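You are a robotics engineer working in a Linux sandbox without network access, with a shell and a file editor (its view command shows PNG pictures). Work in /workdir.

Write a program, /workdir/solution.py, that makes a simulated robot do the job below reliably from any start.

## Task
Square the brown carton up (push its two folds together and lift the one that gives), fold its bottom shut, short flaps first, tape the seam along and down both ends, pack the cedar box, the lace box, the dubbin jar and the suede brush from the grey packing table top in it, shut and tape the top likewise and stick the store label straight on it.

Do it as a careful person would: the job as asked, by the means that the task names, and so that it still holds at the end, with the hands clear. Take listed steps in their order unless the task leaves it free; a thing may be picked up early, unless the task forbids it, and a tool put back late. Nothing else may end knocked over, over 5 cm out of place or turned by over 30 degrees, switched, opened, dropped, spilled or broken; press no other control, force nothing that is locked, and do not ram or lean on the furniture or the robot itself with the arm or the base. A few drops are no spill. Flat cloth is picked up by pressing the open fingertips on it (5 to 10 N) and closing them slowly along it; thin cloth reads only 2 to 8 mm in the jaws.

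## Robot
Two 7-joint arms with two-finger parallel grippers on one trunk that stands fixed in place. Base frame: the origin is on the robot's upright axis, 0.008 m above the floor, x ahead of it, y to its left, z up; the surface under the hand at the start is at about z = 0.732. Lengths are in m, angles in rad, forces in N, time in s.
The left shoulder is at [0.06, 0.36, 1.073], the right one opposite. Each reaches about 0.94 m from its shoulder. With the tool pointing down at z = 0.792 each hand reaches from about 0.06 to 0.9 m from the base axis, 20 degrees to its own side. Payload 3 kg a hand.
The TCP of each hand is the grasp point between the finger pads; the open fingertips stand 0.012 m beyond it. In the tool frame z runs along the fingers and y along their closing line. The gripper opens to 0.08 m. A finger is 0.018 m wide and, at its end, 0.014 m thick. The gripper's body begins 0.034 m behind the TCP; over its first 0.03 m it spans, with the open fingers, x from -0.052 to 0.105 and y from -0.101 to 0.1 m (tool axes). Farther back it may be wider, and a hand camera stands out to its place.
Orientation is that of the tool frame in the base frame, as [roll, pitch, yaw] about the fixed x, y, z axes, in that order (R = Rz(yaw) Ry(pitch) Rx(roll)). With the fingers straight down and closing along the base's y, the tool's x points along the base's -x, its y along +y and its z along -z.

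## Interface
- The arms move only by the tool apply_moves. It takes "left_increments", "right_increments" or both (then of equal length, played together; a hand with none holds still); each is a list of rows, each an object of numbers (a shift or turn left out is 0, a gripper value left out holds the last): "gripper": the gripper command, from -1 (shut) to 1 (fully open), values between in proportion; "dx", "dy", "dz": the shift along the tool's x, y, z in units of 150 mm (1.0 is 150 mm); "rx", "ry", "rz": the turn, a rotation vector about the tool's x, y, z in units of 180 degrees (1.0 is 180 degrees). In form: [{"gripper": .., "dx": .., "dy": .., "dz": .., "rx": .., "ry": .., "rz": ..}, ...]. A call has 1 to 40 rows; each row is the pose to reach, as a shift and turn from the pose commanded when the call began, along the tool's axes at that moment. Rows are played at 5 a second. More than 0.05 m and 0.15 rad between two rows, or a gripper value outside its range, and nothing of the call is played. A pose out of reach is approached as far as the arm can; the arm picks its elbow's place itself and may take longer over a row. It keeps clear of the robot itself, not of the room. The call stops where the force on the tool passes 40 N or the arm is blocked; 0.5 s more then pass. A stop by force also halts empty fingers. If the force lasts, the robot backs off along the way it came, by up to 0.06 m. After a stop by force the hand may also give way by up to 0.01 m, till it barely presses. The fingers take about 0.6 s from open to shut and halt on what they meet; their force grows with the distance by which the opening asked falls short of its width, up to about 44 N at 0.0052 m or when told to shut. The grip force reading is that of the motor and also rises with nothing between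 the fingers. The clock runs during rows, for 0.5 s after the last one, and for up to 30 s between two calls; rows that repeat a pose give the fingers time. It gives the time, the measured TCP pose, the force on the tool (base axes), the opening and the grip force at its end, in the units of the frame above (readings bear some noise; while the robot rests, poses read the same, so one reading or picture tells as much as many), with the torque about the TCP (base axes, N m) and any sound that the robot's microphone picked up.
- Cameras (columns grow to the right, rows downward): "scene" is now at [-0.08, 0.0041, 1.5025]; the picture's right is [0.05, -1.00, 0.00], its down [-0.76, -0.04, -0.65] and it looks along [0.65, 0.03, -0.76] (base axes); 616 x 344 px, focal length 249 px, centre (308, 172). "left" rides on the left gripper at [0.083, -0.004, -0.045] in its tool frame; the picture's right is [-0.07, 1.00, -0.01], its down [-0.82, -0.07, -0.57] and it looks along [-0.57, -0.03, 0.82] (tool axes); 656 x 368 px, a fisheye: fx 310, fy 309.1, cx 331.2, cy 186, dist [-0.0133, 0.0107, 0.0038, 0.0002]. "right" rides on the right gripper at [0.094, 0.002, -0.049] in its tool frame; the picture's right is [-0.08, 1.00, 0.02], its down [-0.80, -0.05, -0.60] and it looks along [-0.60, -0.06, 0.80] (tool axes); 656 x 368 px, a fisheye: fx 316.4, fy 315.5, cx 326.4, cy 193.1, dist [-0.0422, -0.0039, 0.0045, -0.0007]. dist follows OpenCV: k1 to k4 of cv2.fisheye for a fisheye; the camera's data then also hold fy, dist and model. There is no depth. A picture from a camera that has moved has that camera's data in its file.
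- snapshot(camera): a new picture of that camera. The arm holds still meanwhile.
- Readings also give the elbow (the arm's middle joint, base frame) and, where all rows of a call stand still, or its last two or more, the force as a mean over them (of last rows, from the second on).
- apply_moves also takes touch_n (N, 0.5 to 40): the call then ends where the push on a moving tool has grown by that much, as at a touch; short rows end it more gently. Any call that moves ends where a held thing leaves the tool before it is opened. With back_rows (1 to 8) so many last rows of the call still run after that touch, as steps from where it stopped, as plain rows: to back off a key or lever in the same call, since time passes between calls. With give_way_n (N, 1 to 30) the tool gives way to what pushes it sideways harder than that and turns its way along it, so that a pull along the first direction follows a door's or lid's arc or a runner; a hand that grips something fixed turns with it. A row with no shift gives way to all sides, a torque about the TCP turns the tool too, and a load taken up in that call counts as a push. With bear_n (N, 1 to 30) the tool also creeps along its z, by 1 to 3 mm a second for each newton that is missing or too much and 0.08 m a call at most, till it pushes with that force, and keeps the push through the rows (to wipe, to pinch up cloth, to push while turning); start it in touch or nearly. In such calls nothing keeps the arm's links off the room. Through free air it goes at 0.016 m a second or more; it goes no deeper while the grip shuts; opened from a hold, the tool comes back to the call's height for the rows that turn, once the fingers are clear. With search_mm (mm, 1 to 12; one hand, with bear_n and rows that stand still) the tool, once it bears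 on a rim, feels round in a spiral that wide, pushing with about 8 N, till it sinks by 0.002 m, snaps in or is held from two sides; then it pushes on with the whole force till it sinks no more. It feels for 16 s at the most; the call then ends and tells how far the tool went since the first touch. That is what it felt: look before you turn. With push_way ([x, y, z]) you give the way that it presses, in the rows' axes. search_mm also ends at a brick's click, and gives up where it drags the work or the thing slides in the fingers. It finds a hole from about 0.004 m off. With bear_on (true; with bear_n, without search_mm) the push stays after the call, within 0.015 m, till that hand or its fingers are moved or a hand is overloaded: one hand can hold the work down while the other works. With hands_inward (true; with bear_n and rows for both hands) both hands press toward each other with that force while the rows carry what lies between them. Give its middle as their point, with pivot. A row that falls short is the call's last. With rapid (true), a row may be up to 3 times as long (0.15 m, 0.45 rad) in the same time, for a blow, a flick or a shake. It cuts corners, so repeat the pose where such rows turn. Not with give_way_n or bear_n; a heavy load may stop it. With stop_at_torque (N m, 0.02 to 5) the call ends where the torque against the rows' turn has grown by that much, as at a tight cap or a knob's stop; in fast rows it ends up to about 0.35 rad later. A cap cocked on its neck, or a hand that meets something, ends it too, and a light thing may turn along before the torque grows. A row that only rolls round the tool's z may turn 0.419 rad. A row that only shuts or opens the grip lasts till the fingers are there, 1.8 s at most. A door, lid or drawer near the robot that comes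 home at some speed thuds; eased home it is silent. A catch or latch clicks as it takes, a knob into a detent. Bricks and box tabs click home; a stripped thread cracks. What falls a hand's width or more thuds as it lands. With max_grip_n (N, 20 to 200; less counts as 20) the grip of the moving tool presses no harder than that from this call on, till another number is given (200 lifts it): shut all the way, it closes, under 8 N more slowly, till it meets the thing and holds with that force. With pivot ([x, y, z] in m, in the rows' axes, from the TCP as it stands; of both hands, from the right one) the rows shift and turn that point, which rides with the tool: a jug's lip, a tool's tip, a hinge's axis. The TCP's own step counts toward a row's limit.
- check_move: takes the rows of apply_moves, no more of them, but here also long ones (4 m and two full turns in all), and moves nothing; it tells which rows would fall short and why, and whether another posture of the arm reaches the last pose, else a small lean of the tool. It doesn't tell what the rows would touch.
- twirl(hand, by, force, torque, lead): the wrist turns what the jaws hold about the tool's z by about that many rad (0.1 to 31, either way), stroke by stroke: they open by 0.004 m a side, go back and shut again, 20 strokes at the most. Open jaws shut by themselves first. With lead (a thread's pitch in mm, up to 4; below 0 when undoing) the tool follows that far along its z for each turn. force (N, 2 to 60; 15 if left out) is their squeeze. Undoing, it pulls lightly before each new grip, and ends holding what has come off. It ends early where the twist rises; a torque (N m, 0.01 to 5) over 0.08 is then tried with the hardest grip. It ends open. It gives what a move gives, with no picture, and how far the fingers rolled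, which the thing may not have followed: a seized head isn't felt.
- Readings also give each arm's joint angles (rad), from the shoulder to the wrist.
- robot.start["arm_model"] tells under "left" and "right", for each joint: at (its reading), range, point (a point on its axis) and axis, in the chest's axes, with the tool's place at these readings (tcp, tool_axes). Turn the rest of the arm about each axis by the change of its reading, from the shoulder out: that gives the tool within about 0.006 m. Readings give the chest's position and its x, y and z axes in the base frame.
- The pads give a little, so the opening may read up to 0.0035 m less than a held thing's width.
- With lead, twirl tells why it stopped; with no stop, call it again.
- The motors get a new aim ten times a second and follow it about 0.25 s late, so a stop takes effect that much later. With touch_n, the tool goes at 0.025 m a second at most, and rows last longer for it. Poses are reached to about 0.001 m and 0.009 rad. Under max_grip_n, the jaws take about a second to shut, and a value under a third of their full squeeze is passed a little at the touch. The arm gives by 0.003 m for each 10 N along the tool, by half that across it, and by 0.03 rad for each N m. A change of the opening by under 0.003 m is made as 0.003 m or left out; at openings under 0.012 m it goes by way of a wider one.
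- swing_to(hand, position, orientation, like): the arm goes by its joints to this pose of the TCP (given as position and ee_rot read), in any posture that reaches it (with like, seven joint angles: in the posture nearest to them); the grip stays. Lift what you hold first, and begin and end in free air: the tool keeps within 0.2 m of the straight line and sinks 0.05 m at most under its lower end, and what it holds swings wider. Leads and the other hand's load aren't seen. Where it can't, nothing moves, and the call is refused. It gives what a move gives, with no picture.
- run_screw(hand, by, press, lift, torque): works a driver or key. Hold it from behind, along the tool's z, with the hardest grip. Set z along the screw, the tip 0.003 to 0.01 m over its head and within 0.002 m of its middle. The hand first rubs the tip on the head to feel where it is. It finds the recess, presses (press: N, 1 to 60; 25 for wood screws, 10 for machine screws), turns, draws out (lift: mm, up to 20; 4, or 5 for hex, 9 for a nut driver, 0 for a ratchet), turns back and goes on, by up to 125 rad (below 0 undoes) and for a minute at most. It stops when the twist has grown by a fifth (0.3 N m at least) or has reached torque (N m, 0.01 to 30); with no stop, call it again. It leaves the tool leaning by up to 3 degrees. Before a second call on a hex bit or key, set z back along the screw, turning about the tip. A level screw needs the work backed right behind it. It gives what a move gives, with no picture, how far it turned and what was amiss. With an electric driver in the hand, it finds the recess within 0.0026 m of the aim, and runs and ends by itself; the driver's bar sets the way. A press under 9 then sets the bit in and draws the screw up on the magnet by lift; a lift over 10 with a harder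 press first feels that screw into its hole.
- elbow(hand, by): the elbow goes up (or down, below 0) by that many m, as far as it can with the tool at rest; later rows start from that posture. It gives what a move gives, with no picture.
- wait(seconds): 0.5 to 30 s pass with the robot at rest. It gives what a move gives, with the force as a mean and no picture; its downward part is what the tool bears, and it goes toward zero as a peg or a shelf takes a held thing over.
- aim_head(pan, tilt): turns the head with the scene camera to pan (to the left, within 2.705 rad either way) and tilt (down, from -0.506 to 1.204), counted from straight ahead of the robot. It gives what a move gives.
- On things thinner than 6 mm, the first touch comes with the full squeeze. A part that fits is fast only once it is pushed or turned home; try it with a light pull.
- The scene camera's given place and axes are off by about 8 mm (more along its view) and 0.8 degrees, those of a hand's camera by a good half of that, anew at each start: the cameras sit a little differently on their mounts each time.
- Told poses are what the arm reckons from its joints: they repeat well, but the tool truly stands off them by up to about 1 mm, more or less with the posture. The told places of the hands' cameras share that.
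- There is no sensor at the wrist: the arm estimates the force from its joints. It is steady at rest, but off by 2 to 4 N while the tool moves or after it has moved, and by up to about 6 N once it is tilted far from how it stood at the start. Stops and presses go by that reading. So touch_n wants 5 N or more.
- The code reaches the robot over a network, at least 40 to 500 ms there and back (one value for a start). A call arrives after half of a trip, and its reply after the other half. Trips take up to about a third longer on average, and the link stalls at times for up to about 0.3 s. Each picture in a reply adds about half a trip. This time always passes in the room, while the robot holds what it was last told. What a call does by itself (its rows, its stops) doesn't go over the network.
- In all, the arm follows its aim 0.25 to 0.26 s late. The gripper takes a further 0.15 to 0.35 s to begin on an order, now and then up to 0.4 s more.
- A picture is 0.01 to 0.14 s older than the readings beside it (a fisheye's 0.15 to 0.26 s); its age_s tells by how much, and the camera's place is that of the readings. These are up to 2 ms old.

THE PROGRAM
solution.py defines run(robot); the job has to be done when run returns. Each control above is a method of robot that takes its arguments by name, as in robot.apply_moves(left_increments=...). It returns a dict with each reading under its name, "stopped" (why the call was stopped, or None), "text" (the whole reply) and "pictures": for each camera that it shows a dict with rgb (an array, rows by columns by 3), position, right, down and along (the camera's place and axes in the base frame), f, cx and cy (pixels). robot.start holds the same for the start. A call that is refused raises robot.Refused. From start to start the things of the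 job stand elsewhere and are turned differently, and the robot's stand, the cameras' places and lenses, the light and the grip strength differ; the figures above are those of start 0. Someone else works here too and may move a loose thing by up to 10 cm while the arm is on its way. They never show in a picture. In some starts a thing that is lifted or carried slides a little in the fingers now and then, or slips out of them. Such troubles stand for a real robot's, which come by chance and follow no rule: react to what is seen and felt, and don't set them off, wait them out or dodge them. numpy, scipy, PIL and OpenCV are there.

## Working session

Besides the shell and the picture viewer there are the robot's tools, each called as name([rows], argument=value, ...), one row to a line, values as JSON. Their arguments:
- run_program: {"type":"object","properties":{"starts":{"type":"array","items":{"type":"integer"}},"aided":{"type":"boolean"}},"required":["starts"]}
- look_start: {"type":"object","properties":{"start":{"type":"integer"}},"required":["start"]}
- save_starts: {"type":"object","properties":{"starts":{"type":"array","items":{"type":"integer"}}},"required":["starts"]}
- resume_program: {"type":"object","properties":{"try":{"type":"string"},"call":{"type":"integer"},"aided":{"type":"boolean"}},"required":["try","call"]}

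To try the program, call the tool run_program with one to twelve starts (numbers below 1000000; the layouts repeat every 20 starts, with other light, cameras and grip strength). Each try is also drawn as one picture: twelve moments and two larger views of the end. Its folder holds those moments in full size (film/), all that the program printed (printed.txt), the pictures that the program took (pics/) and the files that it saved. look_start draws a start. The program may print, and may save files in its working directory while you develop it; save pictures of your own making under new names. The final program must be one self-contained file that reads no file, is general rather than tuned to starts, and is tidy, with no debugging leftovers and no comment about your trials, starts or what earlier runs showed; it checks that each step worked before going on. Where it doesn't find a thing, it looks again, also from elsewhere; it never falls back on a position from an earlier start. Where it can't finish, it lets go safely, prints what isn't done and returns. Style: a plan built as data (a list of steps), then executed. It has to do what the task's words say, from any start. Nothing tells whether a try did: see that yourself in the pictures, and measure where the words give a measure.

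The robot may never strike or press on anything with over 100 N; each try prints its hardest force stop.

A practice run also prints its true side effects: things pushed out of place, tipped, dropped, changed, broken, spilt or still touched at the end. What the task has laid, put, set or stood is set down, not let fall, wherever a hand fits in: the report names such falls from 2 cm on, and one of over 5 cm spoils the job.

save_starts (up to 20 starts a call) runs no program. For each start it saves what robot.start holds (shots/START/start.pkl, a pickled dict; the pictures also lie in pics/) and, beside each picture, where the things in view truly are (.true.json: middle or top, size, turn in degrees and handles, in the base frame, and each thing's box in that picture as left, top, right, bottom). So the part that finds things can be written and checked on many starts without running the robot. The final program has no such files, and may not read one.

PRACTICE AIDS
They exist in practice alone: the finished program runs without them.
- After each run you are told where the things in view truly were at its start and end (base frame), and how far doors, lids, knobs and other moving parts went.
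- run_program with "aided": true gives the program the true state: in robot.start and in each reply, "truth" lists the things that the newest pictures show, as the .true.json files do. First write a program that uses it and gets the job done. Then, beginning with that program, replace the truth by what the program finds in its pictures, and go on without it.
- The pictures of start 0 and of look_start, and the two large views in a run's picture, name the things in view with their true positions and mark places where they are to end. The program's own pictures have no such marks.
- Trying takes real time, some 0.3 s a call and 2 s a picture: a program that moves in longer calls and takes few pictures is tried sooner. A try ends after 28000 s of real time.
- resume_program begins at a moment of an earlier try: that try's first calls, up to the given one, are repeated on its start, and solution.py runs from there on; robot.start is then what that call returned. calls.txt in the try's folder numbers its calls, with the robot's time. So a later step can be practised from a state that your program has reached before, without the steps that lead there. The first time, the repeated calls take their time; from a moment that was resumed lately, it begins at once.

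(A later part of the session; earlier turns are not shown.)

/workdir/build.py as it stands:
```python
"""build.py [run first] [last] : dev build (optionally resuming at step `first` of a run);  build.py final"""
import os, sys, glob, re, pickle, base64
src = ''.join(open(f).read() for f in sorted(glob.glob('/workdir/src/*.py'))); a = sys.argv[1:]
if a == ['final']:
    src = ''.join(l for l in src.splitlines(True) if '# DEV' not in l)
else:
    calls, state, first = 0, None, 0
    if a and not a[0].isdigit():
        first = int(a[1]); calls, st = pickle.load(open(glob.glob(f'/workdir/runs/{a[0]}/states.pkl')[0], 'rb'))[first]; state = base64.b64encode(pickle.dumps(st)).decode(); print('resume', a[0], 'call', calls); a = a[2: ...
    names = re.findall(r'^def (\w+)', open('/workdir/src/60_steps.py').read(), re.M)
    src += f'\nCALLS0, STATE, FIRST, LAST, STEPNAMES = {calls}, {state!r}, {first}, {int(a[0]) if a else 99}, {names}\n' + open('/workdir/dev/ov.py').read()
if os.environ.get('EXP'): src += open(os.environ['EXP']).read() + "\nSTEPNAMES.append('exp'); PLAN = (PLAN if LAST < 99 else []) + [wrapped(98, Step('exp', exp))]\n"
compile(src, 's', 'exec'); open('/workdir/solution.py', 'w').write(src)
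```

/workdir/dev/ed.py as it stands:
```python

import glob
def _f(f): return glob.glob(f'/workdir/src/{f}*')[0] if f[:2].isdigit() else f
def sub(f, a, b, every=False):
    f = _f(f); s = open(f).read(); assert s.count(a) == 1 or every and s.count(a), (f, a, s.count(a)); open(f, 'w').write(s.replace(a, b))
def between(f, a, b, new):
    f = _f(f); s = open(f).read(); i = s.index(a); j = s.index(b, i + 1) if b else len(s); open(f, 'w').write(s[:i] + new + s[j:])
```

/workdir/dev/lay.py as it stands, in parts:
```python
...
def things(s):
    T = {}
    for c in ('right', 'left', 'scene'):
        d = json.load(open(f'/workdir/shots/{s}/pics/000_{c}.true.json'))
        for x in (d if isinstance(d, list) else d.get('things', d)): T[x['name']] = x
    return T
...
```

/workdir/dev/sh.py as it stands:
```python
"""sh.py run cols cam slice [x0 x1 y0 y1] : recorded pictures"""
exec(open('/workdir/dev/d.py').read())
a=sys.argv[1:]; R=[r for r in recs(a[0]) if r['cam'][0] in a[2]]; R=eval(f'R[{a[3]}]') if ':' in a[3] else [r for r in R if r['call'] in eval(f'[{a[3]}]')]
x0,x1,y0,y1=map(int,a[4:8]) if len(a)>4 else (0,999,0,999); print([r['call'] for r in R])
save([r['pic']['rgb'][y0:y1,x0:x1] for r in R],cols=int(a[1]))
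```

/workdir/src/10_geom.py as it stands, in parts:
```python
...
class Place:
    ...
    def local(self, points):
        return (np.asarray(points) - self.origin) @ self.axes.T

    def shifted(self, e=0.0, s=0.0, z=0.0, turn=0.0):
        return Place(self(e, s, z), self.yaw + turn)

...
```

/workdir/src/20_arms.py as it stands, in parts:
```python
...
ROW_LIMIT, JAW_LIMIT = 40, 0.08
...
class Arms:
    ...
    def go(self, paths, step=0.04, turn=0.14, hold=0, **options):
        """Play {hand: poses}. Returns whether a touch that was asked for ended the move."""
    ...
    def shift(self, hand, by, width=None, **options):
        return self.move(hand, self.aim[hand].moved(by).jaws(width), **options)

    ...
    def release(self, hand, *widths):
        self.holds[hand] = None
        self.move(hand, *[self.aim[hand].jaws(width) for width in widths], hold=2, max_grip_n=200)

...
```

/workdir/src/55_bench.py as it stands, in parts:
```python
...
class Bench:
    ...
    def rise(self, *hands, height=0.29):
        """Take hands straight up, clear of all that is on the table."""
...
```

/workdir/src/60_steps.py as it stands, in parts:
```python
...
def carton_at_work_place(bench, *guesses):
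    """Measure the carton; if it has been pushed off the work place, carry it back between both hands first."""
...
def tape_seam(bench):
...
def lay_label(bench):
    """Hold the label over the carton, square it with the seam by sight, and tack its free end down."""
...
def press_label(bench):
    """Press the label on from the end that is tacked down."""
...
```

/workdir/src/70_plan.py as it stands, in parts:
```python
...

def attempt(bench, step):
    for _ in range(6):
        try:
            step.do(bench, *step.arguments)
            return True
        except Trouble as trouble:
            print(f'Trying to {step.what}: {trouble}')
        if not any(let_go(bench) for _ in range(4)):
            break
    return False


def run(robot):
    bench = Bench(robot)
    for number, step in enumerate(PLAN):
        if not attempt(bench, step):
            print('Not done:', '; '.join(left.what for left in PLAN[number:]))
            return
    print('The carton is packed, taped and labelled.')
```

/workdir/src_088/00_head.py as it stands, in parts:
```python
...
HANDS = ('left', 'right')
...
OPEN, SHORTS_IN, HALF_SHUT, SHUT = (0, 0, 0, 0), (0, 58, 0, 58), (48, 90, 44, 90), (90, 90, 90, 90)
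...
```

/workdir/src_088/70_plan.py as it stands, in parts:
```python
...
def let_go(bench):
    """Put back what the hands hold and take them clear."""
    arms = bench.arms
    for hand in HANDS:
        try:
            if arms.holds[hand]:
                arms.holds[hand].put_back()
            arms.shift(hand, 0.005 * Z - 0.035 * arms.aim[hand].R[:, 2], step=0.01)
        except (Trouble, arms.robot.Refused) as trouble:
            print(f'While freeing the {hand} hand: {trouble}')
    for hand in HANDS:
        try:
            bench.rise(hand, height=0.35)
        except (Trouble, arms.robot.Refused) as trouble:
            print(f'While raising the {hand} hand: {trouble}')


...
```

View /tmp/a.png

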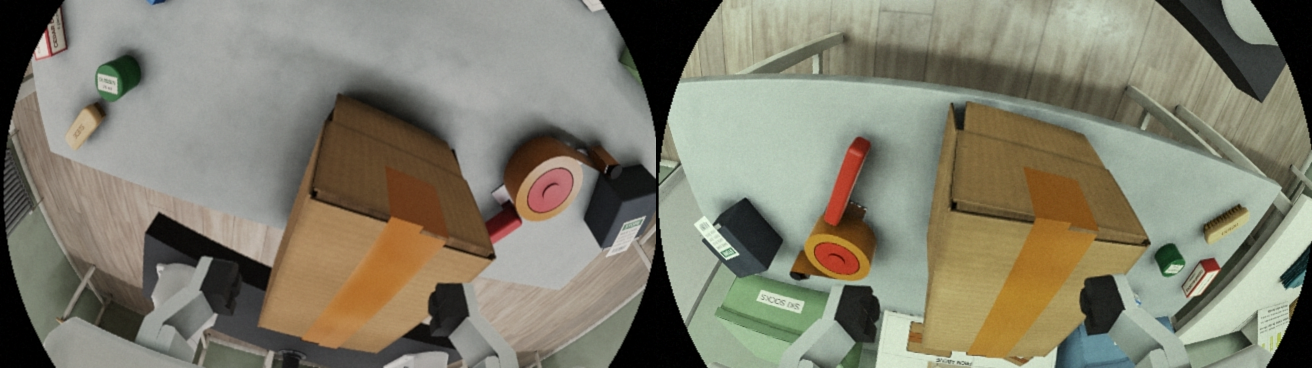

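```bash
cd /workdir && grep -H 'passed its limit' runs/0[789]*/log.txt | grep -v FAIL | sed -E 's/runs.//; s/.log.txt//; s/stopped in//; s/the force on the tool passed its limit at//; s/\(the readings.*//' | cut -c1-190 | tail -40
```

```text
075_start111:  #64 t119 L1314 l* [0.492 0.227 0.759] F[-1  0  1] w0.0 r* [ 0.65  -0.047  0.896] F[1 1 0] w0.0  row 28 (left hand):  40 N 
075_start111:  #78 t133 L1306 l* [0.455 0.3   0.757] F[ 0  0 -1] w0.0 r* [ 0.654 -0.047  0.766] F[1 0 0] w0.0  row 7 (left hand):  54 N 
075_start111:  #92 t148 L1306 l* [0.466 0.285 0.758] F[-1  0  0] w5.6 r* [ 0.664 -0.066  0.761] F[2 2 2] w0.0  row 5 (left hand):  40 N 
075_start113:  #63 t112 L1308 l* [0.425 0.323 0.757] F[-1 -1  2] w0.0 r* [ 0.434 -0.053  0.848] F[-1 -1  0] w0.0  row 12 (right hand):  42 N 
075_start113:  #79 t134 L1308 l* [0.425 0.328 0.757] F[-1  0  2] w0.0 r* [ 0.438 -0.049  0.841] F[0 0 1] w0.0  row 11 (right hand):  42 N 
075_start113:  #95 t159 L1308 l* [0.425 0.333 0.758] F[-1 -1  1] w0.0 r* [ 0.438 -0.043  0.845] F[1 0 1] w10.0  row 12 (right hand):  44 N 
075_start116:  #49 t101 L1308 l* [0.567 0.253 0.762] F[2 1 0] w0.0 r* [ 0.51  -0.116  0.866] F[-2 -5  1] w9.1  row 15 (right hand):  42 N 
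075_start116:  #65 t128 L1308 l* [0.571 0.277 0.761] F[ 2  3 -2] w0.0 r* [ 0.515 -0.095  0.862] F[ 0 -4  1] w9.9  row 14 (right hand):  43 N 
075_start116:  #81 t156 L1308 l* [0.578 0.29  0.761] F[ 0  3 -1] w0.0 r* [ 0.522 -0.08   0.865] F[-1 -5  0] w0.0  row 14 (right hand):  42 N 
075_start117:  #61 t114 L1308 l* [0.457 0.341 0.753] F[-1  4 -1] w0.0 r* [ 0.477 -0.034  0.851] F[ 0 -4  3] w5.8  row 13 (right hand):  43 N 
075_start117:  #77 t136 L1308 l* [0.456 0.351 0.753] F[-1  3 -1] w0.0 r* [ 0.48  -0.026  0.848] F[ 0 -3  2] w3.7  row 13 (right hand):  43 N 
075_start117:  #93 t159 L1308 l* [0.456 0.359 0.753] F[-2  4 -1] w0.0 r* [ 0.479 -0.017  0.85 ] F[-1 -4  3] w0.0  row 14 (right hand):  45 N 
076_start113:  #115 t202 L1744 l* [0.428 0.317 0.758] F[0 1 1] w0.0 r* [ 0.436 -0.087  0.764] F[-1  0  1] w0.0  row 4 (left hand):  40 N 
076_start113:  #127 t217 L1744 l* [0.426 0.316 0.757] F[0 0 2] w0.0 r* [ 0.435 -0.086  0.76 ] F[ 0  0 -1] w0.0  row 4 (left hand):  40 N 
076_start113:  #195 t333 L1744 l* [0.43  0.308 0.758] F[0 1 1] w0.0 r* [ 0.428 -0.086  0.763] F[1 0 1] w0.0  row 8 (left hand):  57 N 
083_start118:  #84 t160 L1464 l [0.48 0.62 1.15] F[1 0 1] w79.8 r* [0.583 0.2   0.998] F[-2  2  1] w3.2  row 4 (right hand):  41 N 
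084_start111:  #224 t396 L0 l* [0.598 0.077 0.966] F[1 1 0] w35.3 r [ 0.399 -0.025  0.948] F[ 0 -1  2] w79.9  row 3 (left hand):  46 N 
084_start111:  #291 t536 L0 l* [0.595 0.08  0.969] F[-1  1 -1] w35.5 r [ 0.399 -0.025  0.948] F[-1  0  1] w79.9  row 3 (left hand):  58 N 
084_start118:  #154 t267 L1335 l [0.453 0.174 0.926] F[0 1 6] w35.3 r* [0.577 0.014 0.877] F[-1  0  2] w80.1  row 5 (right hand):  60 N 
084_start118:  #174 t296 L1335 l [0.45  0.171 0.926] F[-2  1  9] w35.0 r* [0.577 0.014 0.876] F[-2  0  3] w80.1  row 5 (right hand):  56 N 
084_start118:  #194 t324 L1335 l [0.448 0.17  0.927] F[0 0 9] w35.0 r* [0.578 0.014 0.877] F[-2  1  1] w80.1  row 5 (right hand):  52 N 
084_start118:  #215 t354 L1335 l [0.445 0.17  0.926] F[0 2 6] w35.0 r* [0.577 0.014 0.876] F[0 0 1] w80.1  row 5 (right hand):  61 N 
084_start118:  #235 t381 L1335 l [0.442 0.171 0.926] F[1 0 6] w35.3 r* [0.577 0.013 0.876] F[-1 -1  2] w80.1  row 5 (right hand):  51 N 
084_start118:  #255 t408 L1335 l [0.44  0.169 0.926] F[2 0 7] w35.0 r* [0.577 0.013 0.877] F[-2 -1  2] w80.1  row 5 (right hand):  61 N 
086_start103:  #223 t439 L1575 l [0.508 0.399 1.075] F[ 1 -1  0] w80.0 r* [ 0.623 -0.132  0.786] F[0 1 0] w21.8  row 7 (right hand):  40 N 
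087_start106:  #48 t79 L1438 l* [0.589 0.273 0.763] F[-1  1  0] w0.0 r* [ 0.533 -0.136  0.785] F[ 1 -1  3] w6.5  row 6 (right hand):  50 N 
087_start106:  #61 t93 L1438 l* [0.586 0.274 0.762] F[-1  2  0] w0.0 r* [ 0.535 -0.133  0.783] F[2 0 4] w0.8  row 6 (right hand):  49 N 
087_start106:  #75 t109 L1439 l* [0.583 0.268 0.75 ] F[-1  3  0] w0.0 r* [ 0.538 -0.128  0.763] F[-1  0  1] w9.7  row 7 (right hand):  46 N 
088_start115:  #156 t298 L1344 l [0.48  0.064 0.935] F[-1 -3  7] w34.7 r* [ 0.482 -0.287  0.781] F[ 2 -1  2] w22.0  row 5 (right hand):  40 N 
088_start118:  #504 t900 L1811 l [0.481 0.169 0.852] F[-1  0  4] w0.7 r* [0.421 0.141 0.867] F[-2 -1  5] w12.6  row 3 (left hand):  40 N 
089_start119:  #237 t414 L1657 l [0.38 0.47 1.15] F[-1  0  2] w80.0 r* [ 0.74  -0.379  0.818] F[ 0 -2  1] w0.0  row 1 (right hand):  40 N 
091_start119:  #297 t556 L1661 l [0.38 0.47 1.15] F[0 1 2] w80.0 r* [ 0.778 -0.465  0.883] F[-1 -1  0] w10.1  row 12 (right hand):  40 N 
093_start115:  #189 t352 L1679 l [0.38 0.47 1.15] F[1 0 1] w80.1 r* [ 0.463 -0.375  0.828] F[-1  3  1] w49.7  row 14 (right hand):  44 N 
094_start125:  #204 t359 L1596 l* [0.553 0.107 0.964] F[2 2 5] w79.9 r [0.584 0.055 0.94 ] F[-2 -2  3] w79.9  row 16 (left hand):  53 N 
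094_start125:  #249 t432 L1396 l [0.494 0.092 0.942] F[0 1 7] w34.9 r* [ 0.458 -0.445  0.789] F[-1  1  0] w50.0  row 7 (right hand):  40 N 
096_start138:  #127 t257 L1602 l [0.463 0.326 1.04 ] F[ 0 -1  0] w80.1 r* [0.531 0.183 0.992] F[ 1 -1  7] w79.8  row 2 (right hand):  53 N 
096_start138:  #688 t1418 L1968 l [0.479 0.17  0.851] F[0 0 0] w0.0 r* [0.419 0.134 0.864] F[-3  2 -6] w14.3  row 3 (left hand):  40 N 
096_start139:  #217 t369 L1776 l [0.567 0.07  0.883] F[-1 -1  2] w60.5 r* [0.257 0.06  0.993] F[ 1 -1  1] w22.0  row 2 (right hand):  65 N 
```

```bash
cd /workdir && cat > /tmp/e.py <<'E'
exec(open('dev/ed.py').read())
sub('70', """def attempt(bench, step):""", """def lay_down(bench, hand):
    \"\"\"Lower what could not be put back onto whatever is under it, and let go.\"\"\"
    arms = bench.arms
    if arms.holds[hand]:
        with contextlib.suppress(Trouble):
            arms.shift(hand, (0.03 - bench.things['table'].local(arms.aim[hand].p)[2]) * Z, step=0.005, touch_n=8)
            arms.release(hand, JAW_LIMIT)
            bench.rise(hand)


def attempt(bench, step):""")
sub('70', """            print('Not done:'""", """            for hand in HANDS:
                lay_down(bench, hand)
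            print('Not done:'""")
E
python3 /tmp/e.py; cat > dev/x90.py <<'E'
def exp(bench):
    w = bench.work
    bench.work = w.shifted(-0.02, 0.03, turn=8)
    carton_at_work_place(bench, {'flaps': HALF_SHUT}, {'flaps': SHUT})
    bench.work = w
    tape_seam(bench)
    lay_label(bench)
    press_label(bench)
E
EXP=dev/x90.py python3 build.py 096_start129 17
```

```text
resume 096_start129 call 410
```

resume_program(try="096_start129", call=410, aided=true)

```text
start 129: the program ran to its end; ended at 1166 s after 131 calls; force stops 0; side effects: none; picture: runs/099_start129/film.png
truly, at the start (base frame, m): brown carton middle [0.39, 0.039, 0.735], turned -78.0 degrees; cedar box middle [0.634, 0.083, 0.751], turned 39.0 degrees; brown carton inside top [0.346, 0.03, 0.812], turned -78.0 degrees; lace box middle [0.626, 0.29, 0.746], turned 1.0 degrees; dubbin jar middle [0.602, -0.054, 0.755], turned -179.0 degrees; suede brush middle [0.462, 0.365, 0.749], turned -175.0 degrees; store label middle [0.467, -0.526, 0.808], turned -121.0 degrees; brown carton left top flap middle [0.466, 0.09, 0.741], turned to 0.0 degrees (shut 90.0, open 0.0); brown carton back top flap middle [0.507, -0.09, 0.744], turned to 0.0 degrees (shut 90.0, open 0.0); brown carton left wall middle [0.383, 0.073, 0.741], turned to 2.0 degrees (shut 90.0, open 0.0); brown carton back wall middle [0.42, -0.108, 0.744], turned to 178.0 degrees (shut 90.0, open 0.0); brown carton front top flap middle [0.477, 0.057, 0.735], turned to 0.0 degrees (shut 90.0, open 0.0); brown carton back bottom flap middle [0.333, -0.126, 0.744], turned to 0.0 degrees (shut 90.0, open 0.0); brown carton left bottom flap middle [0.299, 0.056, 0.741], turned to 0.0 degrees (shut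 90.0, open 0.0); red tape gun middle [0.517, -0.351, 0.762], turned -29.0 degrees; brown carton front bottom flap middle [0.303, 0.021, 0.735], turned to 0.0 degrees (shut 90.0, open 0.0)
truly, at the end (base frame, m): brown carton middle [0.56, -0.018, 0.786], turned -177.0 degrees; store label middle [0.55, 0.023, 0.838], turned -87.0 degrees; brown carton front top flap middle [0.558, 0.02, 0.836], turned to 90.3 degrees (shut 90.0, open 0.0); brown carton right top flap middle [0.479, 0.056, 0.832], turned to 90.0 degrees (shut 90.0, open 0.0); brown carton back top flap middle [0.547, 0.097, 0.836], turned to 90.2 degrees (shut 90.0, open 0.0); brown carton right wall middle [0.441, 0.053, 0.786], turned to 87.4 degrees (shut 90.0, open 0.0); brown carton back wall middle [0.546, 0.135, 0.786], turned to 92.6 degrees (shut 90.0, open 0.0); brown carton left wall middle [0.664, 0.064, 0.786], turned to 87.4 degrees (shut 90.0, open 0.0); label feeder middle [0.5, -0.545, 0.771], turned -121.0 degrees; leaflet middle [0.886, -0.068, 0.866], turned -95.0 degrees; red tape gun middle [0.522, -0.352, 0.762], turned -28.0 degrees
truly, parts that move: brown carton left top flap turns from 90 (shut) to 0 (open) degrees: 0 at the start, 0 to 97.3 on the way, 90 at the end; brown carton back top flap turns from 90 (shut) to 0 (open) degrees: 0 at the start, -48.8 to 90.3 on the way, 90.2 at the end; brown carton left wall turns from 90 (shut) to 0 (open) degrees: 2 at the start, 2 to 127 on the way, 87.4 at the end; brown carton back wall turns from 90 (shut) to 0 (open) degrees: 178 at the start, 53 to 178 on the way, 92.6 at the end; brown carton front top flap turns from 90 (shut) to 0 (open) degrees: 0 at the start, -49.3 to 90.3 on the way, 90.3 at the end; brown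 carton back bottom flap turns from 90 (shut) to 0 (open) degrees: 0 at the start, -1.8 to 90.3 on the way, 90 at the end; brown carton left bottom flap turns from 90 (shut) to 0 (open) degrees: 0 at the start, 0 to 96.7 on the way, 89.7 at the end; brown carton front bottom flap turns from 90 (shut) to 0 (open) degrees: 0 at the start, -2.3 to 90.3 on the way, 90 at the end
The carton is packed, taped and labelled.
```

```bash
cd /workdir && head -17 runs/099_start129/log.txt | cut -c1-140; grep -E '^(LABEL|TAPE|FAIL)' runs/099_start129/log.txt | cut -c1-150; python3 dev/sh.py 099_start129 2 lr -12:
```

```text
STEP 98 exp @410
  #411 t856 L1581 l* [0.553 0.29  1.064] F[-1 -1  1] w80.0 r* [ 0.552 -0.169  1.063] F[ 1  0 -1] w80.0 
CARTON upright [0.551 0.06 ] 2.8 92.7 [49 90 43 90] agr 0.86 0.64 | true [0.552 0.061 0.786] yaw -177.0 tilt 90 btf=42 bw=92 ftf=48 ltf=89 l
  #415 t865 L1585 l* [0.589 0.225 0.985] F[-1 -1  1] w80.0 r* [ 0.601 -0.099  0.986] F[ 2  0 -4] w80.0 
  #416 t868 L1585 l* [0.596 0.17  0.824] F[ 0 -1  0] w80.0 r* [ 0.606 -0.044  0.824] F[ 4  1 -3] w80.0 
  #417 t876 L1586 l* [0.558 0.204 0.824] F[-1 -3  0] w80.0 r* [ 0.598 -0.007  0.825] F[ 5  0 -5] w80.0 
  #418 t878 L1588 l* [0.548 0.248 0.973] F[ 0 -2 -2] w80.0 r* [ 0.607 -0.051  0.975] F[ 4 -1 -4] w80.0 
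  #419 t884 L1589 l* [0.532 0.308 1.049] F[ 0 -1 -1] w80.0 r* [ 0.539 -0.127  1.05 ] F[ 1  1 -2] w80.0 
  #420 t886 L1589 l* [0.529 0.319 1.064] F[ 0 -1  0] w80.0 r* [ 0.528 -0.141  1.064] F[0 0 0] w80.0 
CARTON upright [0.529 0.089] 10.7 92.8 [49 90 43 90] agr 0.84 | true [0.53  0.089 0.786] yaw -169.0 tilt 90 btf=42 bw=92 ftf=48 ltf=89 lw=88
  #424 t890 L1581 l* [0.53  0.319 1.063] F[-1 -1  1] w80.0 r* [ 0.528 -0.14   1.064] F[ 0 -1  0] w80.0 
CARTON upright [0.529 0.089] 10.6 92.8 [49 90 43 90] agr 0.84 0.63 | true [0.53  0.089 0.786] yaw -169.0 tilt 90 btf=42 bw=92 ftf=48 ltf=89 
  #428 t898 L1585 l* [0.548 0.259 0.987] F[-2 -1  0] w80.0 r* [ 0.594 -0.065  0.988] F[ 3  1 -5] w80.0 
  #429 t902 L1585 l* [0.559 0.203 0.824] F[-1  0  1] w80.0 r* [ 0.598 -0.006  0.824] F[ 4 -1 -5] w80.0 
  #430 t909 L1586 l* [0.595 0.17  0.824] F[-2 -1  0] w80.0 r* [ 0.605 -0.044  0.825] F[ 4  1 -4] w80.0 
  #431 t911 L1588 l* [0.592 0.215 0.974] F[-1 -1 -1] w80.0 r* [ 0.608 -0.089  0.974] F[ 3  0 -4] w80.0 
  #432 t918 L1589 l* [0.555 0.281 1.052] F[0 0 0] w80.0 r* [ 0.557 -0.16   1.052] F[-1 -1  0] w80.0 
TAPE [0.59 0.67 0.73 0.75 0.77 0.85 0.81 0.77 0.73 0.7  0.69 0.75 0.77 0.71 0.79 0.7  0.65]
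TAPE [0.6  0.56 0.55 0.54]
TAPE [0.8  0.73 0.68 0.72]
LABEL 0.5537480711936951 0.7987012987012987 [-0.001 -0.007  0.002] -0.8576444987504876 true [-0.001 -0.005 -0.   ] -1.1450139398852741 [0.863, 0.875]
LABEL 0.6510582566261292 0.7866666666666666 [-0.     0.     0.002] 0.12634957696545657 true [ 0.001  0.002 -0.   ] -0.1450139398852741 [0.863, 0.875]
LABEL 0.915151059627533 1.0 [-0.004 -0.003  0.   ] 0.15464870562423938 true [-0.006 -0.001 -0.001] -0.1450139398852741 [0.838, 0.838]
[458, 489, 499, 500, 504, 505, 507, 508, 513, 522, 525, 541]
```

```bash
cd /workdir && python3 build.py && cp -r src src_100
```

```text
(no output)
```

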